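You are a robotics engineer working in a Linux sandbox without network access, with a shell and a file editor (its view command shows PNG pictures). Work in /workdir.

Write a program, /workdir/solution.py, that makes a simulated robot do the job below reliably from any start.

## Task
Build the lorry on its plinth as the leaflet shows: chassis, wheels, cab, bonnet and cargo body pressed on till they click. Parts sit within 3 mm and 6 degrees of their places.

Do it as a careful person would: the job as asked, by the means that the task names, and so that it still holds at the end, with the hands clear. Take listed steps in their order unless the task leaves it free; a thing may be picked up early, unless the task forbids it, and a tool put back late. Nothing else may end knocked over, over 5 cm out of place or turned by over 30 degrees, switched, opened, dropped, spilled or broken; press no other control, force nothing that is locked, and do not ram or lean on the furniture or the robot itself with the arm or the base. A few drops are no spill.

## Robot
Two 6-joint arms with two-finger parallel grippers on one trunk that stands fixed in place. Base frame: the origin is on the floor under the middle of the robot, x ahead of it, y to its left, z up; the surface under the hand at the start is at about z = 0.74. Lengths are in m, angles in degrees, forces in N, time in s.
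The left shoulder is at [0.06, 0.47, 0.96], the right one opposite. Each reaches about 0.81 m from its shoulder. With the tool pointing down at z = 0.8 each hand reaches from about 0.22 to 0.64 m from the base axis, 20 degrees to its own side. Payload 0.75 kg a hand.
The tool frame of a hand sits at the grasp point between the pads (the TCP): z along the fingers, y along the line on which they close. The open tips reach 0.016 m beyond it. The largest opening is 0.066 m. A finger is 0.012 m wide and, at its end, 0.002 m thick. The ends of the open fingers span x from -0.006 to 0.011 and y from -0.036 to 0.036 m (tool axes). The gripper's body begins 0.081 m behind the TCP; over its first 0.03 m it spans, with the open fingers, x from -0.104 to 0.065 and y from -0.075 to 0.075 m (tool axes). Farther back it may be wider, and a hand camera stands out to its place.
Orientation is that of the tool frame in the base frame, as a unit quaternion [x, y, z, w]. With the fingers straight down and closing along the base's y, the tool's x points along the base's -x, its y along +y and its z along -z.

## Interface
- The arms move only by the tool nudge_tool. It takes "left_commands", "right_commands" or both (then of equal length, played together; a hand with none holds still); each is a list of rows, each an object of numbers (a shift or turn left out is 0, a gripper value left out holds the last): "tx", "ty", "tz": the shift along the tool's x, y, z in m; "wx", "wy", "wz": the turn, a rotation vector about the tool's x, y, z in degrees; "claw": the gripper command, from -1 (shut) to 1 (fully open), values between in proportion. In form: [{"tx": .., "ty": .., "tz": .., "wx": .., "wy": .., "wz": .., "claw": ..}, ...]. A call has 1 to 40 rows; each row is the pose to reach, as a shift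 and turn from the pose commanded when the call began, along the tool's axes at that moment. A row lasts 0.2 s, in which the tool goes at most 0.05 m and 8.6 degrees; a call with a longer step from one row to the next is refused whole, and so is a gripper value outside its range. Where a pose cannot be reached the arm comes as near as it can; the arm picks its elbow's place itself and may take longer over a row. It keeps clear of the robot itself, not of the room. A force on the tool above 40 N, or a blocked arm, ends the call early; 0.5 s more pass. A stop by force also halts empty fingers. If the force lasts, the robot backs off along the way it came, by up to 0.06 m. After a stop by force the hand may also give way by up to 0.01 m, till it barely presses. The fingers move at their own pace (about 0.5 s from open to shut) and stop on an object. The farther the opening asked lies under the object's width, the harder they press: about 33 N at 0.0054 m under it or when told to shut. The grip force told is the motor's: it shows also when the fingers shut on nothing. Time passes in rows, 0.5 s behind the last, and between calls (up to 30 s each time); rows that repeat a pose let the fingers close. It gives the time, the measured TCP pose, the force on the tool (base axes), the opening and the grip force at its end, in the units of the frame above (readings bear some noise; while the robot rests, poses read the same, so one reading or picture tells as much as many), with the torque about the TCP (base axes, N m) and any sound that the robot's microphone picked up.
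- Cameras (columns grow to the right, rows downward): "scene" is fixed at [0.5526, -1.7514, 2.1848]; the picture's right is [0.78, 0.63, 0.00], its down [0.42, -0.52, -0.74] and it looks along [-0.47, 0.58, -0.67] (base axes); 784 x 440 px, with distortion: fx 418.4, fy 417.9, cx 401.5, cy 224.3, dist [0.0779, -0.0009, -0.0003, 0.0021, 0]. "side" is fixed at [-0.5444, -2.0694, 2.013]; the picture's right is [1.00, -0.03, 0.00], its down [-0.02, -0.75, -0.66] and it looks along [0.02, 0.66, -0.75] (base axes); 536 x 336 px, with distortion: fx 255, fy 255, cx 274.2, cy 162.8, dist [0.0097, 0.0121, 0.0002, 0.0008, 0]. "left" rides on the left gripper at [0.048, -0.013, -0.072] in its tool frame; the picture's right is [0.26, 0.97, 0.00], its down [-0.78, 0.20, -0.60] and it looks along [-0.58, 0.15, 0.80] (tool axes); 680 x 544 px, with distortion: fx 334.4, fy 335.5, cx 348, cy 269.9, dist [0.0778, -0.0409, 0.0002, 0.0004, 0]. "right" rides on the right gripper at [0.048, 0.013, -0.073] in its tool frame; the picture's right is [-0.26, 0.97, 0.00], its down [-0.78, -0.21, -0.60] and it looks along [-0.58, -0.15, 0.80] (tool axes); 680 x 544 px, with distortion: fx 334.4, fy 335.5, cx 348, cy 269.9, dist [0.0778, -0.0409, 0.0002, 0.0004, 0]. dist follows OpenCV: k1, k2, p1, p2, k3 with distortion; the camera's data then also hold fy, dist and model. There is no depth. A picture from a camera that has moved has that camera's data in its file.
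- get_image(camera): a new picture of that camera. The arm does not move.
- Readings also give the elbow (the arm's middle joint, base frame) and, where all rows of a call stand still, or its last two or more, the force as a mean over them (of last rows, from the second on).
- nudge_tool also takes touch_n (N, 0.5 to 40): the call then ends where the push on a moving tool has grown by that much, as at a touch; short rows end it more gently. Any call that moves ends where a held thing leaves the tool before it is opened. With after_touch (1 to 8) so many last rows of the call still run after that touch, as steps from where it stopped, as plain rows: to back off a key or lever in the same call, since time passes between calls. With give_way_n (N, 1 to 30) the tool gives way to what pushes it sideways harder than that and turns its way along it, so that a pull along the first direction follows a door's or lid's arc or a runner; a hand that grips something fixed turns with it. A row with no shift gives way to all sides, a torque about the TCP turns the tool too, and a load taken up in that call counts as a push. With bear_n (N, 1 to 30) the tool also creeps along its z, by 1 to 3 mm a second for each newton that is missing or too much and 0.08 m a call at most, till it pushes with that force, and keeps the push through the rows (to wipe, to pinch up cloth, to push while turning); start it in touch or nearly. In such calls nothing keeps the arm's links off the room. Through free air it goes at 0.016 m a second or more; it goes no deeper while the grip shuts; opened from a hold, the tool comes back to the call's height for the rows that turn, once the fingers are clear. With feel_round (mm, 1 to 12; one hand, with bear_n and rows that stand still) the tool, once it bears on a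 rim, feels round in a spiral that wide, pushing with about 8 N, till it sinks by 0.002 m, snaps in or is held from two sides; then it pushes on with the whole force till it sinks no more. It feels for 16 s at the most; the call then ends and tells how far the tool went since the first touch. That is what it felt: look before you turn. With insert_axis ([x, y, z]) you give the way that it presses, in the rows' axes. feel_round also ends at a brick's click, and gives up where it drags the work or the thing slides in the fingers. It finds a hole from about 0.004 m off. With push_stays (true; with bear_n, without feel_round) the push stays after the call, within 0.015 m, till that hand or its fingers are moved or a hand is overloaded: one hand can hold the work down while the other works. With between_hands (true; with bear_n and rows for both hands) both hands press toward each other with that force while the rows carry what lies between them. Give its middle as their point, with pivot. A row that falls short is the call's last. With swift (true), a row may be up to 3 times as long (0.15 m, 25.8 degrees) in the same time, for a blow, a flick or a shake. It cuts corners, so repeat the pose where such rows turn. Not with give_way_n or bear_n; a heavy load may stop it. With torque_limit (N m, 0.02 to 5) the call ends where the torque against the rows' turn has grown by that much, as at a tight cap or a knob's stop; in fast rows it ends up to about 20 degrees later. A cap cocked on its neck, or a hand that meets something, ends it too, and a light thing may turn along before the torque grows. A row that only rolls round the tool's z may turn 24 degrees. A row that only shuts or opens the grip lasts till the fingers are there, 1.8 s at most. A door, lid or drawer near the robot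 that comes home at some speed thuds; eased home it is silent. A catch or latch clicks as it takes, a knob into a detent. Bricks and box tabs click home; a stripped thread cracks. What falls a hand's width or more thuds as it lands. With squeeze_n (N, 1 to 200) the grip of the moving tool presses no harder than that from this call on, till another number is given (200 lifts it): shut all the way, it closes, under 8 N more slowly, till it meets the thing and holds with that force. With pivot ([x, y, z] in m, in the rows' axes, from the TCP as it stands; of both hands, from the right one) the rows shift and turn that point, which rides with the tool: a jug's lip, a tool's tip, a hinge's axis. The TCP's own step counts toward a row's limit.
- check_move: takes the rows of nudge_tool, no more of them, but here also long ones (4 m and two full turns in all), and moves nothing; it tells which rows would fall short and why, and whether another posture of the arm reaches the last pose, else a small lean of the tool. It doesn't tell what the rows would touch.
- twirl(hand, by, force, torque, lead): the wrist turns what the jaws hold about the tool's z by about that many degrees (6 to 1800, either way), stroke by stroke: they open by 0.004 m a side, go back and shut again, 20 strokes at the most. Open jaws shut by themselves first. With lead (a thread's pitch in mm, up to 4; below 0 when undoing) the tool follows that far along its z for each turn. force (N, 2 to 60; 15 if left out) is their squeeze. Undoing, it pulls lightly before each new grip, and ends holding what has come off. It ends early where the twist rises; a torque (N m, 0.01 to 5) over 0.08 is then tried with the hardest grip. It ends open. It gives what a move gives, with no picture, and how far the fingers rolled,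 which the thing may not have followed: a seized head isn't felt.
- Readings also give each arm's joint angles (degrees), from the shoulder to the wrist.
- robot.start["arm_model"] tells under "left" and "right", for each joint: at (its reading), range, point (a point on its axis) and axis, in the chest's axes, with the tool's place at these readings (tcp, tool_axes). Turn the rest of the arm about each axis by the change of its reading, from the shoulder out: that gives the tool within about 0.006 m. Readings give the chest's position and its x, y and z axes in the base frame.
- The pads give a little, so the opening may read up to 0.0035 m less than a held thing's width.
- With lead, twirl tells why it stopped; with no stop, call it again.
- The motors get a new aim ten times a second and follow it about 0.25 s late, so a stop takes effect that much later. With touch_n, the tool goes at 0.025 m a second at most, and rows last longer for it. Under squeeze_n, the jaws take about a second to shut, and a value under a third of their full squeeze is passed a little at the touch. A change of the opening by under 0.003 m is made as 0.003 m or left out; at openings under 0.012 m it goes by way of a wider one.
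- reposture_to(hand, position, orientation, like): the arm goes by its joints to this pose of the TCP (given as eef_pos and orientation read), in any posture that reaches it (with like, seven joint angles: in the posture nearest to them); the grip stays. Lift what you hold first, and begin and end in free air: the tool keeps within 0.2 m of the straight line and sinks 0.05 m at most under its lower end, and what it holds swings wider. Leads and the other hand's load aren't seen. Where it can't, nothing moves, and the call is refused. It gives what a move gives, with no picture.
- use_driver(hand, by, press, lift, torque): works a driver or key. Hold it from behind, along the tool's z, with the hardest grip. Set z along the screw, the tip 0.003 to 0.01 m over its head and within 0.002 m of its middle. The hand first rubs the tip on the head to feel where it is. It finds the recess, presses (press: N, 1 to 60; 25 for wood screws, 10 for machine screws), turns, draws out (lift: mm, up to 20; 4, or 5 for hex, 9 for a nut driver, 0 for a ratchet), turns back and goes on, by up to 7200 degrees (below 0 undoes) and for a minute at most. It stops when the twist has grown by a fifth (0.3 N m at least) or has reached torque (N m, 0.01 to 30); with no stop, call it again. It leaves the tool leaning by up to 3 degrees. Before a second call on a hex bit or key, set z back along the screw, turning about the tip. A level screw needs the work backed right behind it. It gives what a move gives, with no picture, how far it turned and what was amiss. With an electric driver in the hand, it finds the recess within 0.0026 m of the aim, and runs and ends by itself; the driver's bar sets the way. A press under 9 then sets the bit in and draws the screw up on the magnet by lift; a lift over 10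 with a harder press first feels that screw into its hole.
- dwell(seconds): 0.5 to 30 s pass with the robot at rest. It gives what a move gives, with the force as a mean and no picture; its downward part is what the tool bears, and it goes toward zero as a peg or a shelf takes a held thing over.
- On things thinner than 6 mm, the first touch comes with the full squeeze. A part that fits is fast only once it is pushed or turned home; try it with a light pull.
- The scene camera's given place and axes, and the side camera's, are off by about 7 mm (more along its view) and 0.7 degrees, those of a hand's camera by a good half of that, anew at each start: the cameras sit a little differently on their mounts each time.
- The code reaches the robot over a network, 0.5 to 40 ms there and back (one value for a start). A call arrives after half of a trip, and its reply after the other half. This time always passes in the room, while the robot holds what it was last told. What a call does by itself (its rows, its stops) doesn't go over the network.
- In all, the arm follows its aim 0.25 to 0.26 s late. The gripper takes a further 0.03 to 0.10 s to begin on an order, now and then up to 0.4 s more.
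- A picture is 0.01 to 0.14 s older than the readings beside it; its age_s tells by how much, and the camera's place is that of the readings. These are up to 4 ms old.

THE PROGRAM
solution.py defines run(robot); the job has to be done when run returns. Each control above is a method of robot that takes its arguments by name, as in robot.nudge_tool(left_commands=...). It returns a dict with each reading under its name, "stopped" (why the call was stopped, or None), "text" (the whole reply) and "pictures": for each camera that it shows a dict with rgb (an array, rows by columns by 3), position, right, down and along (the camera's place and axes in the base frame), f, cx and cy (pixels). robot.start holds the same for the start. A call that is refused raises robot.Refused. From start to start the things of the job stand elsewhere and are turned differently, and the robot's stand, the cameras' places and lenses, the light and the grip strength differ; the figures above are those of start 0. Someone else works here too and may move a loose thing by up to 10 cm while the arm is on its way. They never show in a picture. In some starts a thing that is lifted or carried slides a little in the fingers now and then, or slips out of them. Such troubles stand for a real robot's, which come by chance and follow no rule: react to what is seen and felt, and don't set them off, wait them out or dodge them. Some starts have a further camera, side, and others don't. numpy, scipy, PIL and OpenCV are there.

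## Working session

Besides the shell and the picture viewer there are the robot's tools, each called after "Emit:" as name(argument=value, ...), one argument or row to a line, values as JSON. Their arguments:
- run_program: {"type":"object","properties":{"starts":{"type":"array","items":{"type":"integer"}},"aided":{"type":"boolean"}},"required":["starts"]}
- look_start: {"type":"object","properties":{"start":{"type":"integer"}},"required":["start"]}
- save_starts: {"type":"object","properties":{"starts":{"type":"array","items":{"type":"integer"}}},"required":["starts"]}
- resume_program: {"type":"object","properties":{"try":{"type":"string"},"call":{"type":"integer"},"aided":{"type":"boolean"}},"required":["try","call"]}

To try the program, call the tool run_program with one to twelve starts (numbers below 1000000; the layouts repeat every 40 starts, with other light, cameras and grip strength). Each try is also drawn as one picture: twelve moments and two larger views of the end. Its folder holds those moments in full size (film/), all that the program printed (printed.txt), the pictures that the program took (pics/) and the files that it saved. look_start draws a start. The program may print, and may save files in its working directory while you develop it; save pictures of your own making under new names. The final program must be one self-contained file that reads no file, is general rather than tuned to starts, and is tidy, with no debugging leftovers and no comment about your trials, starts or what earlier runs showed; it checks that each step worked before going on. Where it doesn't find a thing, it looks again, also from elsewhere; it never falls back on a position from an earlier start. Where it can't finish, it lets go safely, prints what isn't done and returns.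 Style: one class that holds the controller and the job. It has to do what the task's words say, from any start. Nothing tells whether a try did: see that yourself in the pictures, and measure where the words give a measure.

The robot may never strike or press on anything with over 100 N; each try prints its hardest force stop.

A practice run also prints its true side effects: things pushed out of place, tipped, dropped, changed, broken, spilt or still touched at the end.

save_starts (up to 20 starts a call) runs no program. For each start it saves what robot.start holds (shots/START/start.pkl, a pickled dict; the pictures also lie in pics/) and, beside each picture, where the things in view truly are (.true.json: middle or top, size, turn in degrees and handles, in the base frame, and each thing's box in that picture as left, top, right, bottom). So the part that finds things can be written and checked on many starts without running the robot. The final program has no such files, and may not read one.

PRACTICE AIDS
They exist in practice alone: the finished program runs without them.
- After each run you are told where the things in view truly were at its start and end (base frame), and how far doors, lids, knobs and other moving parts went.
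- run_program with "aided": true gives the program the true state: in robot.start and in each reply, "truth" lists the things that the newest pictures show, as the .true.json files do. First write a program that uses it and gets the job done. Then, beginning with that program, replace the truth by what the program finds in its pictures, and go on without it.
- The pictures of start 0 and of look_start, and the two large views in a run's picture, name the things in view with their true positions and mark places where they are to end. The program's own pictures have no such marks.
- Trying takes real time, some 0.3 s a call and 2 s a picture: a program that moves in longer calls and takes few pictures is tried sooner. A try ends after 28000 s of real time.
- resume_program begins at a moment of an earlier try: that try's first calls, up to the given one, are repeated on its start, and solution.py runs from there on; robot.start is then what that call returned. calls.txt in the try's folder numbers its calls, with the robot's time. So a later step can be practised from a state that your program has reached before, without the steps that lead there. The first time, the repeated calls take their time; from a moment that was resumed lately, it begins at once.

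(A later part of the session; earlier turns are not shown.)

```bash
cd /workdir && cat src/h_plan.py
```

```text
    # ------------------------------------------------------------ choosing grasps

    def grasps(self, kind):
        """All tool poses, in a part's axes, that pinch it and touch it nowhere else."""
        form, rows = self.forms[kind], []
        for point, axis, width, cost in PINCHES[kind]:
            along = X if axis is Z else -Z
            turns = about(axis, np.arange(0, 360, 7.5)) @ np.array([np.cross(axis, along), axis, along]).T
            turns = np.concatenate([turns, turns @ turn(Z, 180)])
            tools, width = pose(np.array(point) / 1000 - turns @ PINCH_POINT, turns), width / 1000
            for play, back in ((0.002, 0), (0.009, 0), (0.009, 0.012), (0.009, 0.025)):
                points, radii = self.hand_balls(min(width + play, FULL_OPENING))
                tools = tools[clearance([(form, np.eye(4))], tools, points - Z * back, radii / 2, 0.001) > 0]
            rows += [(T, width, cost) for T in tools]
        tools, widths, costs = map(np.array, zip(*rows))
        spins = np.arange(0, 360, 15 if kind in ROUND else 180 if kind in REVERSIBLE else 360)
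        return Record(tools=tools, widths=widths, costs=costs, twins=pose(rotation=about(Z, spins)))

    def awkwardness(self, arm, tools, lift):
        """A cost for each of many grasping poses, from the joints' limits, the tool's slant and the table."""
        costs = np.full(tools.shape[:-2], np.inf)
        wrist = tools[..., :3, 3] - tools[..., :3, 2] * HAND - [0.06, 0.47 * arm.side, 0.96]
        above = (tools[..., 2, 2] < 0.2) & (np.linalg.norm(wrist, axis=-1) < UPPER_ARM + FOREARM)
        above[above] = tools[above][:, 2, 3] + (tools[above][:, 2, :3] @ self.hand_corners.T).min(-1) > TABLE
        tools = tools[above]
        way = np.stack([tools, pose(lift) @ tools, tools @ pose(-Z * HOVER)])
        q = joints_for(arm.side, way) - np.degrees(arm.calibration[:6])
        margins = np.minimum(q - JOINT_LOW, JOINT_HIGH - q).min(0)
        strain = (np.exp(-np.maximum(margins, 0) / [8, 8, 18, 15, 10, 10]) * [1, 1, 2, 1, 1.5, 1]).sum(-1)
        costs[above] = np.where(margins.min(-1) > 0, strain + 2 * (1 + tools[:, 2, 2]), np.inf)
        return costs

    def ratings(self, arm, body, T, lift, play):
        """For each grasp of a part posed at T: its cost, and the like-looking turn of the part that it needs."""
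        grasps, items = body.form.grasps, self.obstacles([body])
        tools = T @ grasps.twins @ grasps.tools[:, None]
        costs, checked = self.awkwardness(arm, tools, lift), np.zeros(tools.shape[:2], bool)
        rows = np.arange(len(costs))
        for _ in range(6):
            twin = costs.argmin(1)
            due = np.isfinite(costs[rows, twin]) & ~checked[rows, twin]
            for width in set(grasps.widths[due]):
                k = np.flatnonzero(due & (grasps.widths == width))
                at = tools[k, twin[k]]
                way = np.stack([at, pose(lift / 3) @ at] + [at @ pose(-Z * back) for back in (0.015, 0.03, HOVER)], 1)
                gaps = self.room(arm, self.joints(arm, way.reshape(-1, 4, 4)), opening_for(width, play), items, 0.006)
                gaps = gaps.reshape(len(k), -1).min(1)
                costs[k, twin[k]] += np.where(gaps > 0, 3 * (1 - gaps / 0.006) ** 2, np.inf)
                checked[k, twin[k]] = True
        costs[~checked] = np.inf
        return Record(costs=costs.min(1), twins=grasps.twins[costs.argmin(1)])

    def grasp(self, body, arm, k, start, end, cost):
        """One of a part's grasps, with the like-looking turns in which the part is taken up and put down."""
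        grasps = body.form.grasps
        return Record(arm=arm, tool=grasps.tools[k], width=grasps.widths[k], start=start, end=end, cost=cost,
                      stop=None, onward=None)

    def best_grasp(self, body, starts, ends):
        """The cheapest grasp of either arm, given both arms' ratings at the start and at the end."""
        totals = np.array([start.costs + end.costs for start, end in zip(starts, ends)])
        totals += body.form.grasps.costs + body.shunned
        a, k = np.unravel_index(totals.argmin(), totals.shape)
        return self.grasp(body, self.arms[a], k, starts[a].twins[k], ends[a].twins[k], totals[a, k])

    def both_ratings(self, body, T, lift, play):
        return [self.ratings(arm, body, T, lift, play) for arm in self.arms]

    def free_spots(self, body):
        """A few level places, well within an arm's reach and rather not in a slab's way, with room for a part."""
        grid, radius = pixel_grid((0.28, -0.56), (0.6, 0.6), 0.02), body.form.size / 2
        levels = np.array([self.ground(grid + way * radius * 0.8) for way in unit(pixel_grid((-1, -1), (2, 2), 1))])
        points = np.c_[grid, levels[0] + 0.017]
        others = [(other.form, self.where(other)) for other in self.parts if other.found and other is not body]
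        stands = [(self.forms[arm.name + ' stands'], mat.T) for arm, mat in zip(self.arms, self.mats)]
        gaps = clearance(others + stands, pose(points), np.zeros((1, 3)), radius, 0.05)
        inside = np.abs(grid[:, 0] - self.table[1][0, 3]) < 0.17 - radius
        good = (np.ptp(levels, axis=0) == 0) & (levels[0] < TABLE + 0.01) & (gaps > 0.004) & inside
        lanes = (levels[0] == TABLE) & (grid[:, 1] > self.mats[1].T[1, 3] - 0.18 - radius)
        spots, reaches = [], [np.linalg.norm(grid - [0.06, 0.47 * arm.side], axis=1) for arm in self.arms]
        for stretch in (np.maximum(*reaches) * 3, *np.abs(np.subtract(reaches, 0.4))):
            worth = np.where(good, gaps - 0.25 * stretch - 0.15 * lanes, -np.inf)
            for _ in range(3):
                if np.isfinite(worth.max()):
                    spots.append(points[worth.argmax()] - Z * 0.017)
                    worth[np.linalg.norm(grid - spots[-1][:2], axis=1) < 0.06] = -np.inf
        return spots

    def stops(self, body):
        """Poses in which a part can be set down on the table."""
        form, spots, poses = body.form, self.free_spots(body), []
        for R, height in form.rests:
            turns = about(Z, np.arange(0, 360, 360 if body.kind in ROUND and abs(R[2, 2]) > 0.9 else 15)) @ R
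            poses += [T for spot in spots for T in pose(spot + Z * height, turns) @ pose(-centre(form))]
        return np.array(poses)

    def crowding(self, first, width, seconds, widths):
        """A cost for each of many grasps of a second hand, from how near it comes to a first one on the same part."""
        items, gaps = self.fingers(first, width + 0.003) + [(self.forms['hand'], first)], np.zeros(len(seconds))
        for other in set(widths):
            k = np.flatnonzero((widths == other) & (seconds[:, :3, 2] @ first[:3, 2] < 0.4))
            gaps[k] = clearance(items, seconds[k], *self.hand_balls(other + 0.003), 0.008)
        return np.where(gaps > 0.002, 4 * (1 - gaps / 0.008) ** 2, np.inf)

    def meeting(self, body, giver, first, second):
        """The cost and the giver's pose of the best place in the air where a part passes from one grasp to another."""
        taker, across, items = self.other(giver), inverse(first) @ second, self.obstacles([body])
        tools, costs = giver.offers
        costs = costs + self.awkwardness(taker, tools @ across, 0 * Z)
        costs += 1.5 * (np.abs(tools[:, 1, 3] - self.plinth.T[1, 3]) < 0.1)
        order = np.argsort(costs)[:min(np.isfinite(costs).sum(), 200)]
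        if not len(order):
            return np.inf, None
        tools, load = tools[order], Record(T=inverse(first), form=body.form)
        gaps = [self.room(arm, self.joints(arm, T @ pose(-Z * back)), 0.04, items, 0.025, held)
                for arm, T, held in ((giver, tools, load), (taker, tools @ across, None)) for back in (0, HOVER)]
        costs = np.where(np.min(gaps, 0) > 0.02, costs[order], np.inf)
        return costs.min(), tools[costs.argmin()]

    def relay(self, body, starts, ends):
        """The cheapest way to a part's goal on which it passes from hand to hand, once or twice."""
        grasps = body.form.grasps
        own, twins = grasps.costs + body.shunned, grasps.twins[::1 + 2 * (body.kind in ROUND)]
        firsts, lasts = (np.array([rating.costs + own for rating in both]) for both in (starts, ends))
        ks = np.unique(np.concatenate([shortlist(grasps.tools, costs, 22) for costs in [*firsts, *lasts]]
                                      + [shortlist(grasps.tools, own + 3 * self.random.random(len(own)), 30)]))
        seconds, widths = (twins @ grasps.tools[ks, None]).reshape(-1, 4, 4), np.repeat(grasps.widths[ks], len(twins))
        links = np.array([self.crowding(grasps.tools[k], grasps.widths[k], seconds, widths) for k in ks])
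        links = np.array([links.reshape(len(ks), len(ks), -1) + HANDOVER_COST] * 2)
        firsts, lasts, checked, best = firsts[:, ks], lasts[:, ks], set(), Record(cost=np.inf)
        for _ in range(24):
            passes, chains = links.min(3), []
            for a in (0, 1):
                once = firsts[a, :, None] + passes[a]
                for totals in (once + lasts[1 - a], (once + own[ks])[..., None] + passes[1 - a] + lasts[a]):
                    chains.append((totals.min(), a, np.unravel_index(totals.argmin(), totals.shape)))
            cost, a, chain = min(chains)
            if cost >= best.cost:
                break
            hops = [((a + n) % 2, i, j, links[(a + n) % 2, i, j].argmin())
                    for n, (i, j) in enumerate(zip(chain, chain[1:]))]
            for b, i, j, t in set(hops) - checked:
                extra = self.meeting(body, self.arms[b], grasps.tools[ks[i]], twins[t] @ grasps.tools[ks[j]])[0]
                extra = max(extra - EASY_MEETING, 0)
                links[b, i, j, t] += extra
                cost += extra
                checked.add((b, i, j, t))
            if cost < best.cost:
                best = last = self.grasp(body, self.arms[a], ks[chain[0]], starts[a].twins[ks[chain[0]]], None, cost)
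                for b, _, j, t in hops:
                    last.onward = self.grasp(body, self.arms[1 - b], ks[j], twins[t], ends[1 - b].twins[ks[j]], 0)
                    last = last.onward
        return best

    def plan(self, body, starts, ends):
        """The grasp that takes a part to its goal: directly, by way of the other hand, or by way of the table."""
        grasps, best = body.form.grasps, self.best_grasp(body, starts, ends)
        if best.cost > REGRASP_COST:
            best = min(best, self.relay(body, starts, ends), key=lambda grasp: grasp.cost)
        if best.cost < REGRASP_COST or not self.free_spots(body):
            return best
        stops, tools = self.stops(body), grasps.twins[::1 + 2 * (body.kind in ROUND)] @ grasps.tools[:, None]
        at = [np.array([self.awkwardness(arm, stop @ tools, Z * LIFT).min(1) for stop in stops]) + grasps.costs
              for arm in self.arms]

        def onward(picks, up):
            """The cost from a stop to the goal; one more stop is dear, less so upright and for an arm in reach."""
            return np.min([(costs + np.minimum(end.costs, 40 - 10 * up + 5 * np.isinf(end.costs).all())).min(-1)
                           for costs, end in zip(picks, ends)], 0)

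        totals = np.min([(costs + start.costs).min(1) for costs, start in zip(at, starts)], 0)
        totals += onward(at, stops[:, 2, 2:3])
        for k in np.argsort(totals)[:10]:
            if totals[k] + REGRASP_COST / 2 >= best.cost:
                break
            drops, picks = (self.both_ratings(body, stops[k], Z * LIFT, play) for play in (DROP_PLAY, PICK_PLAY))
            option = self.best_grasp(body, starts, drops)
            option.cost += onward([pick.costs + grasps.costs for pick in picks], stops[k, 2, 2]) + REGRASP_COST / 2
            if option.cost < best.cost:
                best, best.stop = option, stops[k]
        return best

    def fingertip_pose(self, arm, point, normal, carried=(), shift=np.eye(4)):
        """The cost and the pose of the best way to put the shut fingertips to a surface that then moves by a shift."""
        corners = TIP_CORNERS @ np.swapaxes(self.pokes, 1, 2)
        weights = np.exp(((corners @ normal).min(1, keepdims=True) - corners @ normal) / 0.0005)
        tools = pose(point - np.einsum('nk,nki->ni', weights, corners) / weights.sum(1)[:, None], self.pokes)
        costs = np.maximum(*[self.awkwardness(arm, T @ tools, Z * LIFT) for T in (np.eye(4), shift)])
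        costs += 1.5 * (1 + tools[:, :3, 2] @ normal)
        order = np.argsort(costs)[:min(np.isfinite(costs).sum(), 300)]
        if not len(order):
            return np.inf, None
        tools, costs = tools[order], costs[order]
        checks = [(pose(normal * 0.004), self.obstacles(), 0.004)]
        checks += [(pose(normal * 0.006 + Z * level), self.obstacles(), 0.006) for level in (LIFT / 2, LIFT)]
        checks += [(pose(Z * level), self.limbs(self.other(arm)), 0.035) for level in (0, LIFT + 0.006)]
        if carried:
            checks += [(step(gap(np.eye(4), shift) * share), self.obstacles(carried), 0.003) for share in (0.3, 0.6, 1)]
        for T, items, limit in checks:
            gaps = self.room(arm, self.joints(arm, T @ tools), 0.0, items, limit)
            costs += np.where(gaps > 0.3 * limit, 3 * (1 - gaps / limit) ** 2, np.inf)
        return costs.min(), tools[costs.argmin()]
```

```bash
cd /workdir && sed -n 1,350p src/i_job.py
```

```text
    # ------------------------------------------------------------ pressing and sliding

    def touch(self, arm, T, normal, opening=0.0):
        """Brings the fingertips to just before a surface, where T would touch it."""
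        self.open_freely(arm, opening)
        self.travel(arm, self.joints(arm, pose(normal * 0.006 + Z * LIFT) @ T))
        before = self.where(self.plinth)
        self.observe([arm], WIDE_FIT)
        T = self.where(self.plinth) @ inverse(before) @ T
        self.settle(arm, pose(normal * 0.005) @ T, 0.001)
        self.observe([arm])
        self.settle(arm, pose(normal * 0.001) @ T, 0.001)

    def withdraw(self, arm, normal):
        self.relax(arm)
        self.follow(arm, self.line(arm, pose(normal * 0.005) @ self.tool(arm)), 0.3, learn=False)
        self.back_off(arm)

    def best_poke(self, arms, points, normal):
        """The handiest arm and pose to press on one of some (point, cost) pairs; None if there is none."""
        options = [(cost + extra, arm, T) for arm in arms for point, extra in points
                   for cost, T in [self.fingertip_pose(arm, point, normal)] if np.isfinite(cost)]
        return min(options, key=lambda option: option[0])[1:] if options else None

    def poise(self, arms, points, normal):
        """Brings the handiest of some arms to touch one of some (point, cost) pairs; returns that arm."""
        arm, T = self.best_poke(arms, points, normal) or self.fail('no way to press')
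        self.touch(arm, T, normal)
        return arm

    def bracing(self, index):
        """Where the chassis, or else the plinth, can be held down so that a wheel's push shifts neither."""
        wheel = np.array(STEPS[index][1]) / 1000
        spots = [(apply(self.where(self.parts[0]), (x, 0, 0.024)), x, 0) for x in (-0.118, -0.065, 0.028, 0.08, 0.104)]
        spots += [(apply(self.plinth.T, (x, -0.058 * np.sign(wheel[1]), 0.0117)), x, 2.5)
                  for x in (-0.14, -0.055, -0.025, 0.005, 0.04, 0.135)]
        return [(point, cost + 20 * abs(x - wheel[0])) for point, x, cost in spots]

    def loose(self):
        return [part for part in self.parts if part.found and part.parent is None]

    def riders(self, slab):
        """A slab with all that stands on it."""
        return [slab] + [part for part in self.parts if self.rides(part, slab)] + [
            part for part in self.loose()
            if (np.abs(apply(inverse(slab.T), self.middle(part))[:2]) < slab.form.high[:2]).all()]

    def blockers(self, slab, goal):
        """The loose parts that a slab would run into on its way to a pose; None if anything else is in that way."""
        form, riders = slab.form, self.riders(slab)
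        rim = form.points[(form.solid == 0) & (form.points[:, 2] < 0.001) & (form.lottery < 0.2)] + Z * 0.005
        way = np.array([slab.T @ step(gap(slab.T, goal) * share) for share in np.linspace(0, 1, 6)])

        def blocks(items):
            gaps = clearance(items, way, rim, 0.0, 0.013)
            return gaps.min() < gaps[0] - 0.003

        if blocks([self.platform] + self.items(riders + self.loose())):
            return None
        return [part for part in self.loose() if part not in riders and blocks([(part.form, part.T)])]

    def clear_way(self, slab, goal):
        """Sets aside the loose parts that lie in a slab's way."""
        for body in self.blockers(slab, goal) or ():
            if not body.sure:
                self.locate(body)
            starts = self.both_ratings(body, body.T, Z * LIFT, PICK_PLAY)
            grasp = self.best_grasp(body, starts, starts)
            if np.isfinite(grasp.cost):
                self.take(body, grasp, Z * LIFT)
                self.set_aside(grasp.arm)
            else:
                self.dislodge(body)
                self.locate(body)

    def slide(self, slab, goal, hands, onset=((0.5, 0), (1, 0.5))):
        """Slides a slab to a pose with hands that hold or touch it: (arm, tool pose in its axes, steady force) each.

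        The onset gives the shares of that force and of the drag with which the hands begin."""
        start, motion, riders = slab.T, gap(slab.T, goal), self.riders(slab)
        shares = np.linspace(0, 1, int(np.linalg.norm(motion[:3]) / 0.005) + 4)
        way = start @ np.array([step(motion * share) for share in shares])
        drag = unit(goal[:3, 3] - start[:3, 3]) * DRAGS[slab is self.plinth] / len(hands)
        slab.sure, slab.slid = False, True
        try:
            for poses, (press, pull) in zip((way[:1], way[:1], way[1:], way[-1:]), (*onset, (1, 1), (0.5, 0.3))):
                self.drive([(arm, self.track(arm, self.joints(arm, poses @ hold), 9, force * press + drag * pull)[0])
                            for arm, hold, force in hands])
        finally:
            moved = np.mean([gap(start, self.tool(arm) @ inverse(hold)) for arm, hold, _ in hands], 0)
            for body in riders:
                if body.parent is None:
                    body.T = start @ step(moved * [1, 1, 0, 0, 0, 1]) @ inverse(start) @ body.T
            self.note('slid', gap(goal, slab.T))  # dev

    def shove(self, mat, goal):
        """Slides a mat to a pose, held by its edges between the fingertips of both hands."""
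        self.clear_way(mat, goal)
        self.make_way(None)
        riders, half, best = self.riders(mat), mat.form.highs[0], (np.inf, None)
        normals = [mat.T[:3, 1] * arm.side for arm in self.arms]
        for x in (0, 0.03, -0.03, -0.06, 0.06, -0.1, -0.14):
            if x * x / half[1] < best[0] - 2.5:
                costs, tools = zip(*[self.fingertip_pose(
                    arm, apply(mat.T, (x, half[1] * arm.side, half[2] * 0.58)), normal, riders, goal @ inverse(mat.T))
                    for arm, normal in zip(self.arms, normals)])
                best = min(best, (sum(costs) + x * x / half[1], tools), key=lambda option: option[0])
        holds = [inverse(mat.T) @ T for T in best[1] or self.fail('no way to take hold of the ' + mat.kind)]
        for arm, hold, normal in zip(self.arms, holds, normals):
            self.touch(arm, mat.T @ hold, normal)
        self.slide(mat, goal, [(arm, hold, -normal * SQUEEZE) for arm, hold, normal in zip(self.arms, holds, normals)])
        for arm, normal in zip(self.arms, normals):
            self.withdraw(arm, normal)
        self.make_way(None)
        self.find_slab(mat, riders)

    def tow(self, goal):
        """Drags the plinth to a pose by the middle of its chassis, bearing down a little lest that spring off."""
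        plinth, chassis, ends = self.plinth, self.parts[0], []
        self.clear_way(plinth, goal)
        for plinth.T in (goal, plinth.T):
            ends.append(self.both_ratings(chassis, self.where(chassis), Z * LIFT, PICK_PLAY))
        grasp = self.best_grasp(chassis, *ends)
        arm = grasp.arm if np.isfinite(grasp.cost) else self.fail('no way to tow the plinth')
        self.note(f'tow {arm.name} {grasp.cost:.1f}', gap(plinth.T, goal))  # dev
        self.make_way(arm)
        self.shake(plinth, *SLIDE / 5)
        self.clasp(chassis, grasp)
        try:
            self.slide(plinth, goal, [(arm, inverse(plinth.T) @ self.tool(arm), -Z * BEARING)])
            self.relax(arm, -Z * BEARING / 2)
        finally:
            self.release(arm, chassis)
        self.find_slab(plinth)
        self.note('found', gap(goal, plinth.T))  # dev
        self.press_again()

    def push_back(self):
        """Pushes the plinth toward where it came from, with the open fingertips against the lorry's bumper."""
        plinth, motion = self.plinth, gap(self.plinth.T, self.plinth.home)
        veer = np.clip(motion[5], -motion[0], motion[0])
        aside = np.clip(motion[1], *motion[0] * (veer / 2 + np.array([-SIDEWAYS, SIDEWAYS])))
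        goal, normal = plinth.T @ step(np.array([motion[0], aside, 0, 0, 0, veer])), -plinth.T[:3, 0]
        self.clear_way(plinth, goal)
        tools = np.array([self.where(self.parts[0]) @ pose(BUMPER, turn(Y, -lean) @ turn(X, 180)) @ pose(-FINGER_EDGE)
                          for lean in (4, 9, 14)])
        ends, before = (tools, goal @ inverse(plinth.T) @ tools), pose(normal * 0.006) @ tools
        costs = np.array([np.maximum(*[self.awkwardness(arm, end, Z * LIFT) for end in ends])
                          - 300 * self.room(arm, self.joints(arm, before), PUSHING_WIDTH, self.obstacles())
                          for arm in self.arms])
        if np.isinf(costs).all():
            self.fail('no way to push the plinth')
        a, k = np.unravel_index(costs.argmin(), costs.shape)
        arm, hold = self.arms[a], inverse(plinth.T) @ tools[k]
        self.note(f'push back {arm.name} {np.round(costs, 1).tolist()}', gap(plinth.T, goal))  # dev
        self.make_way(arm)
        self.touch(arm, plinth.T @ hold, normal, PUSHING_WIDTH)
        self.slide(plinth, goal, [(arm, hold, -Z * BEARING)], ((0, 0.6), (0.4, 0.9)))
        self.withdraw(arm, normal)
        self.find_slab(plinth)
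        self.note('found', gap(goal, plinth.T))  # dev

    def find_slab(self, slab, riders=()):
        """Finds the plinth or a mat again after it has moved, and takes the loose things on it along."""
        arm, start, loose = self.free_arm(slab.T[:3, 3]), slab.T, [body for body in riders[1:] if body.parent is None]
        for body in loose:
            body.hidden = True
        slab.sure = False
        for along, turned in SPOT_VIEWS:
            if not self.face(arm, slab.T[:3, 3], sights_along(np.array(along) * [1, arm.side, 1], 0.36), turned):
                continue
            if slab.sure:
                self.observe([arm], WIDE_FIT)
                break
            self.doubt(slab, (15, 15, 0.1), (0.02, 0.02, 5))
            views = self.observe([arm], WIDEST_FIT)
            if slab.score < GOOD_FIT:
                slab.T = self.match_slab(views[0], slab, PAINTS[slab.form.paints[0]], start[:3, 3], 0.12)
                self.doubt(slab, (15, 15, 0.1), (0.02, 0.02, 5))
                self.observe([arm], WIDEST_FIT, [slab])
            slab.sure = slab.score > GOOD_FIT - 0.05
        for body in loose:
            body.T, body.hidden = slab.T @ inverse(start) @ body.T, False
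            self.doubt(body, (2, 2, 1), (1, 1, 3))
        self.park(arm)

    # ------------------------------------------------------------ handling parts

    def carrier(self, index):
        return self.parts[CARRIERS[index]] if index else self.plinth

    def place(self, index):
        """Where a part belongs, reckoned from the body that carries it."""
        nominal = [pose(np.array(place) / 1000, turn(X, angle)) for _, place, angle, _ in STEPS] + [np.eye(4)]
        return self.where(self.carrier(index)) @ inverse(nominal[CARRIERS[index]]) @ nominal[index]

    def misfit(self, index):
        """How far a part is from its place: sideways, in height and in degrees."""
        body = self.parts[index]
        place, middle = self.place(index), pose(centre(body.form))
        errors = np.array([gap(place @ twin @ middle, self.where(body) @ middle) for twin in body.form.grasps.twins])
        errors[:, 5] *= body.kind not in ROUND
        error = errors[np.linalg.norm(errors[:, 3:], axis=1).argmin()]
        return np.linalg.norm(error[:2]), error[2], np.degrees(np.linalg.norm(error[3:]))

    def widest(self, arm, body, T, width, play):
        """The widest opening, up to some play, with which the fingers clear all but a part on their way to T."""
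        q, others = self.joints(arm, T @ pose(np.outer([0, 0.012, 0.025, HOVER], -Z))), self.limbs(self.other(arm))
        shares = np.array([1, 0.7, 0.5, 0.35, 0.2])
        openings = [opening_for(width, play * share) for share in shares]
        gaps = np.array([self.room(arm, q, opening, self.obstacles([body] if share < 0.6 else []) + others).min()
                         for share, opening in zip(shares, openings)])
        return openings[np.argmax(gaps > np.minimum(0.001 + 0.001 * shares, gaps.max() - 0.0002))]

    def make_way(self, worker):
        """Parks the arms, but for the one that is about to work."""
        for arm in self.arms:
            if arm is not worker or arm.adrift:
                self.park(arm)

    def clasp(self, body, grasp):
        """Closes a hand on a part that lies somewhere, is fitted or is held out by the other hand."""
        arm, body.T, giver = grasp.arm, body.T @ grasp.start, self.other(grasp.arm)
        sink = Z * 0.001 * (np.ptp(np.vstack(body.form.corners) @ body.T[2, :3]) < 0.008 and not giver.held)

        def target(back):
            return pose(-sink) @ self.where(body) @ grasp.tool @ pose(-Z * back)

        self.open_freely(arm, self.widest(arm, body, pose(sink) @ target(0), grasp.width, 0.012))
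        self.travel(arm, self.joints(arm, target(HOVER)))
        if giver.held:
            self.fade(arm, 60)
            self.observe([giver, arm], WIDEST_FIT)
        elif not body.fitted:
            self.doubt(body, (3, 3, 1), (2, 2, 4))
        for back, schedule, least in ((0.02, WIDE_FIT, 0.27), (0, FINE_FIT, 0.24), (0, FINE_FIT, 0.12)):
            expected, body.score = self.middle(body), 0.35
            self.observe([arm] + [giver] * bool(giver.held), schedule)
            if body.score < least or np.linalg.norm(self.middle(body) - expected) > 0.012:
                body.found = body.sure = bool(giver.held) or body.fitted
                self.plinth.sure &= not body.fitted
                self.fail('the ' + body.kind + ' is not where it was')
            if not self.settle(arm, target(back), 0.0015):
                body.sure = False
                self.fail('the fingers cannot get at the ' + body.kind)
        self.open_to(arm, 0)
        if abs(arm.width - grasp.width + 0.0012) > min(0.004, 0.55 * grasp.width):
            body.sure = False
            self.open_to(arm, opening_for(grasp.width, 0.004))
            self.fail('the fingers missed the ' + body.kind)
        arm.grip = grasp.width

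    def seize(self, body, grasp):
        self.clasp(body, grasp)
        self.attach(body, grasp.arm)
        body.T = inverse(grasp.tool @ inverse(step(gap(inverse(body.T), grasp.tool) * [1, 0, 1, 0, 1, 0])))

    def take(self, body, grasp, lift):
        """Picks a part up, and makes grasps like this one dearer in case it has to be picked up again."""
        self.make_way(grasp.arm)
        alike = np.linalg.norm(body.form.grasps.tools - grasp.tool, axis=(1, 2)) < 0.45
        body.shunned, body.clicked, body.refused = body.shunned + 0.7 * alike, False, False
        lay = body.parent is None
        self.seize(body, grasp)
        body.home = self.where(body) if lay else body.home
        self.follow(grasp.arm, self.line(grasp.arm, pose(lift) @ self.tool(grasp.arm)), 0.4)

    def release(self, arm, body):
        self.open_to(arm, self.widest(arm, body, self.tool(arm), arm.grip, 0.006))
        self.follow(arm, self.line(arm, self.tool(arm) @ pose(-Z * HOVER)), 0.4)

    def hand_over(self, body, grasp):
        """Passes a part to the other hand, which takes it by the given grasp."""
        giver = self.other(grasp.arm)
        cost, T = self.meeting(body, giver, inverse(body.T), grasp.start @ grasp.tool)
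        self.travel(giver, self.joints(giver, T) if np.isfinite(cost) else self.fail('the hands cannot meet'))
        self.inspect([giver])
        second = (grasp.start @ grasp.tool)[None]
        if np.isinf(self.crowding(inverse(body.T), giver.grip - 0.002, second, np.array([grasp.width - 0.002]))):
            self.fail('the ' + body.kind + ' sits badly in the fingers')
        self.seize(body, grasp)
        self.doubt(body, (1, 0.2, 1), 2)
        self.release(giver, body)
        self.inspect([grasp.arm, giver])
        self.park(giver)

    def holding(self, arm):
        return arm.width > max(arm.grip - 0.006, 0.3 * arm.grip)

    def inspect(self, eyes, share=1.0):
        """Looks how the part sits in the first of some hands after it may have slipped, and where the plinth is."""
        arm, body = eyes[0], eyes[0].held
        if not self.holding(arm):
            raise RuntimeError('the ' + body.kind + ' has slipped out')
        self.shake(body, *SLIP * share / 4)
        self.shake(self.plinth, *SLIDE * share / 10)
        self.fade(arm, 10 * share)
        self.observe(eyes, WIDE_FIT, [body, self.plinth])

    def check_grip(self, arm, poses):
        """Makes sure that the hand can take these poses."""
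        q = self.joints(arm, np.array(poses))
        if joint_room(q).min() < -3 or self.room(arm, q, arm.width, self.obstacles([arm.held])).min() < -0.0025:
            raise RuntimeError('the ' + arm.held.kind + ' sits badly in the fingers')

    def let_go(self, eyes, parent):
        body = eyes[0].held
        self.attach(body, parent)
        self.release(eyes[0], body)
        self.doubt(body, 1.5, 2)
        self.observe(eyes, FINE_FIT, [body])

    def set_down(self, arm, stop):
        body = arm.held

        def target(level):
            return pose(Z * level) @ stop @ inverse(body.T)

        self.travel(arm, self.joints(arm, target(0.015)))
        self.inspect([arm])
        self.check_grip(arm, [target(0)])
        self.settle(arm, target(0.004), 0.0015)
        self.creep(arm, target(0), apply(body.T, centre(body.form)), -Z, 0)
        self.let_go([arm], None)
        body.sure = body.score > 0.4

    def set_aside(self, arm):
        """Puts the held part on the table, as nearly on one of its sides as the present grasp allows."""
        body, form = arm.held, arm.held.form
        turns = self.pokes @ body.T[:3, :3]
        ups = np.array([R[2] @ twin[:3, :3] for R, _ in form.rests for twin in form.grasps.twins])
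        heights = -(turns[:, 2] @ (np.vstack(form.corners) - centre(form)).T).min(1)
        stops = [pose(spot + np.outer(heights, Z), turns) @ pose(-centre(form)) for spot in self.free_spots(body)]
        stops = np.concatenate([body.home[None]] + stops)
        costs = self.awkwardness(arm, stops @ inverse(body.T), Z * LIFT) + 30 * (np.arange(len(stops)) == 0)
        costs -= 60 * (stops[:, 2, :3] @ ups.T).max(1) + stops[:, 2, 2]
        order = np.argsort(costs)[:min(np.isfinite(costs).sum(), 400)]
        stops = stops[order] if len(order) else self.fail('no place to put the ' + body.kind)
        tools, opening = stops @ inverse(body.T), opening_for(arm.grip, 0.002)
        gaps = [self.room(arm, self.joints(arm, tools @ pose(-Z * back)), opening, self.obstacles([body]))
                for back in (0, 0.02, HOVER)]
        self.set_down(arm, stops[np.minimum(np.min(gaps, 0), 0.001).argmax()])
        body.sure = False

    # ------------------------------------------------------------ the job

    def aim(self, index, arm, twin, level):
        """The tool's pose with the held part so far above its place, and in the middle of any passage there."""
        _, pegs, *shift = np.array(PASSAGES.get(index, (0,) * 4)) / 1000
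```

```bash
cd /workdir && sed -n 350,690p src/i_job.py
```

```text
        _, pegs, *shift = np.array(PASSAGES.get(index, (0,) * 4)) / 1000
        offset = np.r_[np.multiply(shift, level > pegs + 0.0041), level]
        return self.place(index) @ pose(offset) @ twin @ inverse(arm.held.T)

    def height(self, index):
        return apply(inverse(self.place(index)), self.where(self.parts[index])[:3, 3])[2]

    def hover(self, index, arm, twin):
        """Brings the held part over its place, wherever the plinth now is; returns the arms that watch it."""
        for _ in range(2):
            tool = self.aim(index, arm, twin, STEPS[index][3] / 1000 + 0.015)
            hovers = self.joints(arm, pose(np.outer([0, 0.01, 0.025, 0.045, 0.06], Z)) @ tool)
            gaps = self.room(arm, hovers, arm.width, self.obstacles([arm.held]), 0.006, arm.held)
            self.travel(arm, hovers[np.argmax(gaps - (joint_room(hovers) < -2))])
            self.inspect([arm])
            eyes = self.watch(arm, self.carrier(index), self.aim(index, arm, twin, 0))
            self.inspect(eyes, 0.5)
            if self.plinth.score > 0.35:
                return eyes
            self.find_slab(self.plinth)
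        self.fail('the plinth is not where it was')

    def line_up(self, index, eyes, twin, level):
        """Brings the held part to just above a level over its place."""
        arm, within = eyes[0], 0.001 if level == STEPS[index][3] / 1000 else 0.002
        self.check_grip(arm, [self.aim(index, arm, twin, level * share) for share in (0, 0.5, 1)])
        free = self.settle(arm, self.aim(index, arm, twin, level + 0.004), within)
        self.observe(eyes, FINE_FIT, [arm.held] if arm.held.score > 0.3 else [])
        self.note('before', gap(self.place(index) @ twin, self.where(arm.held)))  # dev
        if not free or arm.held.score < 0.17:
            self.fail('the ' + arm.held.kind + ' has caught on something')
        self.settle(arm, self.aim(index, arm, twin, level + 0.004), within + 0.0005)

    def lower(self, index, eyes, twin):
        """Takes the held part down any passage and then onto its pegs or into its slot, or till it clicks."""
        arm, body, snaps = eyes[0], self.parts[index], self.snaps
        depth, slack = STEPS[index][3] / 1000, 0.002 * (index in CLICKS)
        end, pegs, *shift = np.array(PASSAGES.get(index, (0, STEPS[index][3]))) / 1000
        stages = [(depth, end, (0.004,) * 3), (pegs, slack, (0.0025, 0.0035, max(pegs - slack - 0.003, 0.0035)))]
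        for top, level, tolerances in stages[not end:]:
            for go, tolerance in enumerate(tolerances):
                if go or top == depth or any(shift):
                    self.line_up(index, eyes, twin, top)
                up = self.place(index)[:3, 2]
                self.creep(arm, self.aim(index, arm, twin, level), body.T[:3, 3], -up, top - level)
                self.inspect(eyes, 0.5)
                self.note('crept', gap(self.place(index) @ twin, self.where(body)))  # dev
                body.clicked = index in CLICKS and self.snaps > snaps
                if body.clicked:
                    return
                if self.height(index) < level + tolerance:
                    break
                back = pose(up * (top + 0.006 - self.height(index)))
                self.follow(arm, self.line(arm, back @ self.tool(arm)), 0.2, learn=False)
                self.inspect(eyes)
            else:
                self.fail('the ' + body.kind + ' does not go down')
        if slack and self.misfit(index)[2] > 4:
            self.follow(arm, self.line(arm, self.aim(index, arm, twin, self.height(index))), 0.2, learn=False)

    def press_points(self, index):
        """Where a fingertip can press a part home now, each with a cost that changes from one press to the next."""
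        points = apply(self.where(self.parts[index]), np.array(CLICKS[index]) / 1000)
        points = points[clearance(self.items(), pose(points), np.zeros((1, 3)), 0.0, 0.01) < 0.003]
        return list(zip(points, np.roll(2 * np.arange(len(points)), self.parts[index].presses)))

    def press_home(self, index, eyes=()):
        """Presses a part on till it clicks: in the grip of the first of some hands, or else with a fingertip."""
        body, up, helper = self.parts[index], self.place(index)[:3, 2], None
        if eyes:
            arm, point = eyes[0], body.T[:3, 3]
        else:
            points, body.presses = self.press_points(index), body.presses + 1
            self.make_way(None)
            arm, point = self.poise([arm for arm in self.arms if arm.side * up[1] > -0.5], points, up), TIP
        if index in ROAD_WHEELS:
            helper, eyes = self.poise([self.other(arm)], self.bracing(index), Z), eyes[:1]
            self.push(helper, unit(0.25 * up - Z), TIP, BRACE_FORCES)
        snaps = self.snaps
        self.push(arm, -up, point, CLICK_FORCES[:-1 if helper else -2] if eyes else CLICK_FORCES)
        body.clicked |= self.snaps > snaps
        if eyes:
            self.relax(arm, -up * 4)
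            self.inspect(eyes)
            self.let_go(eyes, self.carrier(index))
        else:
            self.withdraw(arm, up)
            self.shake(body, 1, 1)
            self.shake(self.plinth, *SLIDE / 5)
            self.observe([arm], WIDE_FIT, [self.plinth])
        body.clicked |= self.snaps > snaps
        if helper:
            self.withdraw(helper, Z)
            self.park(helper)

    def press_again(self):
        """Presses clicked parts on again while one was heard to spring off, those nearest the fingers then first.

        A cab that is too full for a fingertip waits till it can be pressed by its roof."""
        def distance(index):
            points = apply(inverse(self.plinth.T) @ self.where(self.parts[index]), self.parts[index].form.points)
            return cKDTree(points).query(self.sprung)[0].min()

        def all_home():
            return self.snaps - self.pops >= len(clicked)

        clicked = [index for index in CLICKS if self.parts[index].clicked]
        suspects = [] if all_home() else sorted(clicked, key=distance)
        suspects = [index for index in suspects if self.parts[index].kind != 'wheel' or distance(index) < 0.035]
        if suspects[:1] == [CAB] and not self.parts[ROOF].fitted:
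            self.make_way(None)
            if not self.best_poke(self.arms, self.press_points(CAB), Z):
                return
        for index in suspects * 2:
            if not all_home():  # dev
                self.note(f'again {index}')  # dev
            self.persist(lambda: self.press_home(index), all_home, 1)
        self.undone += [] if all_home() else ['pressing home a part that sprang off']
        self.pops = self.snaps - len(clicked)

    def insert(self, index, grasp):
        arm, body = grasp.arm, self.parts[index]
        eyes = self.hover(index, arm, grasp.end)
        self.lower(index, eyes, grasp.end)
        central = np.linalg.norm(apply(inverse(body.T), PINCH_POINT)[:2]) < 0.012
        if central and index in CLICKS and not body.clicked and (
                index not in ROAD_WHEELS or self.best_poke([self.other(arm)], self.bracing(index), Z)):
            self.press_home(index, eyes)
        else:
            self.let_go(eyes, self.carrier(index))

    def seated(self, index, slack=0.0):
        aside, height, angle = self.misfit(index)
        return self.parts[index].score > 0.25 and aside < 0.0022 and abs(height) < 0.002 + slack and angle < 4.5

    def confirm(self, index):
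        """Checks a part that was let go at its place, from more sides if it looks wrong, and gets its click."""
        body, slack = self.parts[index], 0.004 * (index in CLICKS)
        for attempt in range(3):
            self.press_again()
            if not body.clicked and not self.seated(index, slack):
                if self.plinth.score < GOOD_FIT:
                    self.find_slab(self.plinth)
                self.doubt(body, 3, 5)
                self.look_round(self.middle(body), 0.2)
            if attempt == 2 or not slack or body.clicked or not self.seated(index, slack):
                break
            body.refused = body.presses > 1
            self.press_home(index)
        self.note(f'result {np.round(np.array(self.misfit(index)) * [1e3, 1e3, 1], 1)} score {body.score:.2f} click {body.clicked}')  # dev
        if not body.clicked and not self.seated(index, -slack / 4):
            body.found = body.sure = body.score > 0.35
            body.refused = body.found
            self.fail('the ' + body.kind + ' is not seated')
        body.T, body.fitted = inverse(self.where(body.parent)) @ self.place(index), True
        self.doubt(body, 0.4, (0.6, 0.6, 1))

    def station(self, index):
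        """Where to tow the plinth before a step, so that it is in reach but well on the table; None if it may stay."""
        def stretch(T):
            return np.linalg.norm(apply(T, X * 0.085)[:2] - [0.06, 0.47])

        here, home, (limit, overhang) = self.plinth.T, self.plinth.home, TOWS.get(index, (0, 0))
        if index not in TOWS or stretch(here) < limit and here[0, 3] > NEAREST_STATION - 0.01:
            return None
        x = max(self.table[1][0, 3] - overhang, NEAREST_STATION)
        stations = [pose((x, home[1, 3] + aside, TABLE), turn(Z, yaw))
                    for aside in np.arange(-3, 9) * 0.005 for yaw in (-4, 0, 4)
                    if np.hypot(max(x - home[0, 3], 0), abs(aside) - SIDEWAYS * max(home[0, 3] - x, 0)) < 0.028]
        stations.sort(key=lambda T: max(stretch(T), limit - 0.015) + abs(T[1, 3] - home[1, 3]) / 10 + abs(T[1, 0]) / 20)
        ways = [(len(parts), k) for k, T in enumerate(stations) if (parts := self.blockers(self.plinth, T)) is not None]
        station = stations[min(ways)[1]] if ways else here
        return station if np.linalg.norm(apply(station, X * 0.085) - apply(here, X * 0.085)) > 0.008 else None

    def draw_mat(self, parts):
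        """Draws the right mat nearer if one of these parts lies on it out of reach; tells whether it did."""
        mat = self.mats[1]

        def reach(body, shift):
            grasps = body.form.grasps
            tools = pose(shift) @ body.T @ grasps.twins @ grasps.tools[:, None]
            return min((self.awkwardness(arm, tools, Z * LIFT).min(1) + grasps.costs).min() for arm in self.arms)

        parts = [body for body in self.riders(mat)[1:] if body in parts]
        for shift in np.outer([0, 0.04, 0.06, 0.08], -X):
            parts = [body for body in parts if reach(body, shift) > AWKWARD - 1]
            if not parts:
                break
        goal = pose(shift) @ mat.T
        if shift.any() and goal[0, 3] > mat.home[0, 3] - 0.1 and self.blockers(mat, goal) is not None:
            self.shove(mat, goal)
            return True
        return False

    def dislodge(self, body):
        """Pushes a part that no hand can grasp to where it lies more freely."""
        T, middle, options = self.where(body), self.middle(body), []
        points, others = apply(T, body.form.points[body.form.lottery < 0.25]), self.obstacles([body])
        middle[2] = min(middle[2], points[:, 2].min() + 0.008)
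        for way in about(Z, np.arange(0, 360, 30)) @ X:
            point = middle + way * (cast([(body.form, T)], middle - way * 0.2, way[None]).t[0] - 0.2)
            gaps = clearance(others, pose(np.outer(np.arange(7), way) / 100 + Z * 0.004), points, 0.0, 0.002)
            for count in (3, 6):
                shift = pose(way * count / 100)
                goal = apply(shift, middle)
                clear = gaps[:count + 1].min() > gaps[0] - 0.002 and goal[0] > self.table[1][0, 3] - 0.17
                if clear and np.isfinite(point).all():
                    ratings = self.both_ratings(body, shift @ T, Z * LIFT, PICK_PLAY)
                    remoteness = 10 + 20 * np.hypot(goal[0] - 0.35, abs(goal[1]) - 0.3)
                    options.append((min(remoteness, *[rating.costs.min() for rating in ratings]), point, way, shift))
        for _, point, way, shift in sorted(options, key=lambda option: option[0]):
            for arm in self.arms[::1 if point[1] > 0 else -1]:
                cost, tool = self.fingertip_pose(arm, point, -way, [body], shift)
                if np.isfinite(cost):
                    self.make_way(arm)
                    self.touch(arm, tool, -way)
                    body.T, body.found, body.sure = shift @ body.T, False, False
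                    self.follow(arm, self.line(arm, shift @ self.tool(arm)), 0.2, learn=False)
                    return self.withdraw(arm, -way)
        self.fail('no way to grasp the ' + body.kind)

    def fit(self, index):
        """One go at a step: it ends with the part fitted, or lying better for the next go."""
        body = self.parts[index]
        if not self.plinth.sure or self.plinth.score < 0.2:
            self.find_slab(self.plinth)
        for mat in self.mats:
            if mat.seen > 200 and mat.score < 0.2:
                self.find_slab(mat, self.riders(mat))
        for part in self.loose():
            if part.score < 0.12:
                part.found = part.sure = False
                self.locate(part)
        if not body.sure:
            self.locate(body)
        if self.seated(index, 0.004 * (index in CLICKS)) and not body.refused:
            self.attach(body, self.carrier(index))
            return self.confirm(index)
        goal = self.place(index)
        out = goal[:3, 2] * (STEPS[index][3] / 1000 + 0.015)
        aside, height, _ = self.misfit(index)
        lift = out if aside < 0.008 and abs(height) < np.linalg.norm(out) else Z * LIFT
        starts = self.both_ratings(body, self.where(body), lift, PICK_PLAY)
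        ends = self.both_ratings(body, goal, out, DROP_PLAY)
        grasp = self.plan(body, starts, ends)
        self.note(f'plan {grasp.arm.name} {grasp.cost:.1f} regrasp {grasp.stop is not None} hands {bool(grasp.onward) + bool(grasp.onward and grasp.onward.onward)}', gap(np.eye(4), grasp.tool))  # dev
        if not np.isfinite(grasp.cost):
            body.sure = False
            if all(np.isinf(rating.costs).all() for rating in ends):
                self.fail('the place of the ' + body.kind + ' is out of reach')
            return self.draw_mat([body]) or self.dislodge(body)
        self.take(body, grasp, lift)
        while grasp.onward:
            grasp = grasp.onward
            self.hand_over(body, grasp)
        if grasp.stop is not None:
            return self.set_down(grasp.arm, grasp.stop @ grasp.end)
        self.insert(index, grasp)
        self.confirm(index)

    def disengage(self, arm):
        """Frees a hand whose part is on its pegs or axle: lets go if that is down, or else draws it straight off."""
        index = self.parts.index(arm.held)
        aside, height, angle = self.misfit(index)
        if aside < 0.003 and abs(height) < 0.003 and angle < 5:
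            self.let_go([arm], self.carrier(index))
        elif aside < 0.008 and -0.003 < height < 0.016:
            out = pose(self.place(index)[:3, 2] * (0.019 - height))
            self.follow(arm, self.line(arm, out @ self.tool(arm)), 0.2, learn=False)

    def recover(self):
        """After a setback: frees the hands, puts down what they hold and takes them out of the way."""
        for arm in self.arms:
            if arm.held and not self.holding(arm):
                arm.held.found = arm.held.sure = False
                self.attach(arm.held, None)
            if np.abs(arm.q - PARK).max() > 4:
                with suppress(RuntimeError):
                    self.relax(arm)
                    if arm.held:
                        self.disengage(arm)
                    self.back_off(arm)
        for arm in sorted(self.arms, key=lambda arm: bool(arm.held)):
            self.park(arm)
            if arm.held:
                self.set_aside(arm)
                self.park(arm)

    def attempt(self, action):
        """Tells whether an action went without a setback."""
        try:
            action()
        except (RuntimeError, ValueError, self.robot.Refused) as setback:
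            self.setback(setback)  # dev
            print('Setback:', setback)
            return False
        return True

    def persist(self, action, done, goes):
        """Repeats an action, recovering from its setbacks, until it is done or the goes are used up."""
        for _ in range(goes):
            if done() or not (self.attempt(action) or any(self.attempt(self.recover) for _ in range(3))):
                break
        return done()

    @staticmethod
    def at_home(slab, within=0.03):
        return np.linalg.norm(gap(slab.home, slab.T)[:3]) < within

    def assemble(self):
        """Goes through the leaflet's steps for as long as they work."""
        self.persist(lambda: self.draw_mat(self.parts), lambda: self.mats[1].slid, 2)
        for index, body in enumerate(self.parts):
            if self.skips(index):  # dev
                continue  # dev
            self.tag = f'{index} {body.kind}'  # dev
            self.persist(lambda: self.tow(self.station(index)), lambda: self.station(index) is None, 2)
            if not self.persist(lambda: self.fit(index), lambda: body.fitted, 8):
                break
        self.tag = 'end'  # dev

    def build(self):
        """The whole job; prints what is left undone."""
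        if not self.persist(self.survey, lambda: self.plinth and self.plinth.home is not None, 2):
            return print('Not done: the plinth and the parts were not found.')
        self.assemble()
        self.undone += [f'step {index + 1} ({body.kind})' for index, body in enumerate(self.parts) if not body.fitted]
        mat = self.mats[1]
        for slab, action in ((self.plinth, self.push_back), (mat, lambda: self.shove(mat, mat.home))):
            if slab.slid:
                self.persist(action, lambda: self.at_home(slab) or gap(slab.T, slab.home)[0] < 0.012, 3)
                self.undone += [] if self.at_home(slab, 0.048) else ['putting back the ' + slab.kind]
        self.press_again()
        self.persist(self.recover, lambda: False, 1)
        print('Not done: ' + ', '.join(self.undone) if self.undone else 'The lorry is built.')
```

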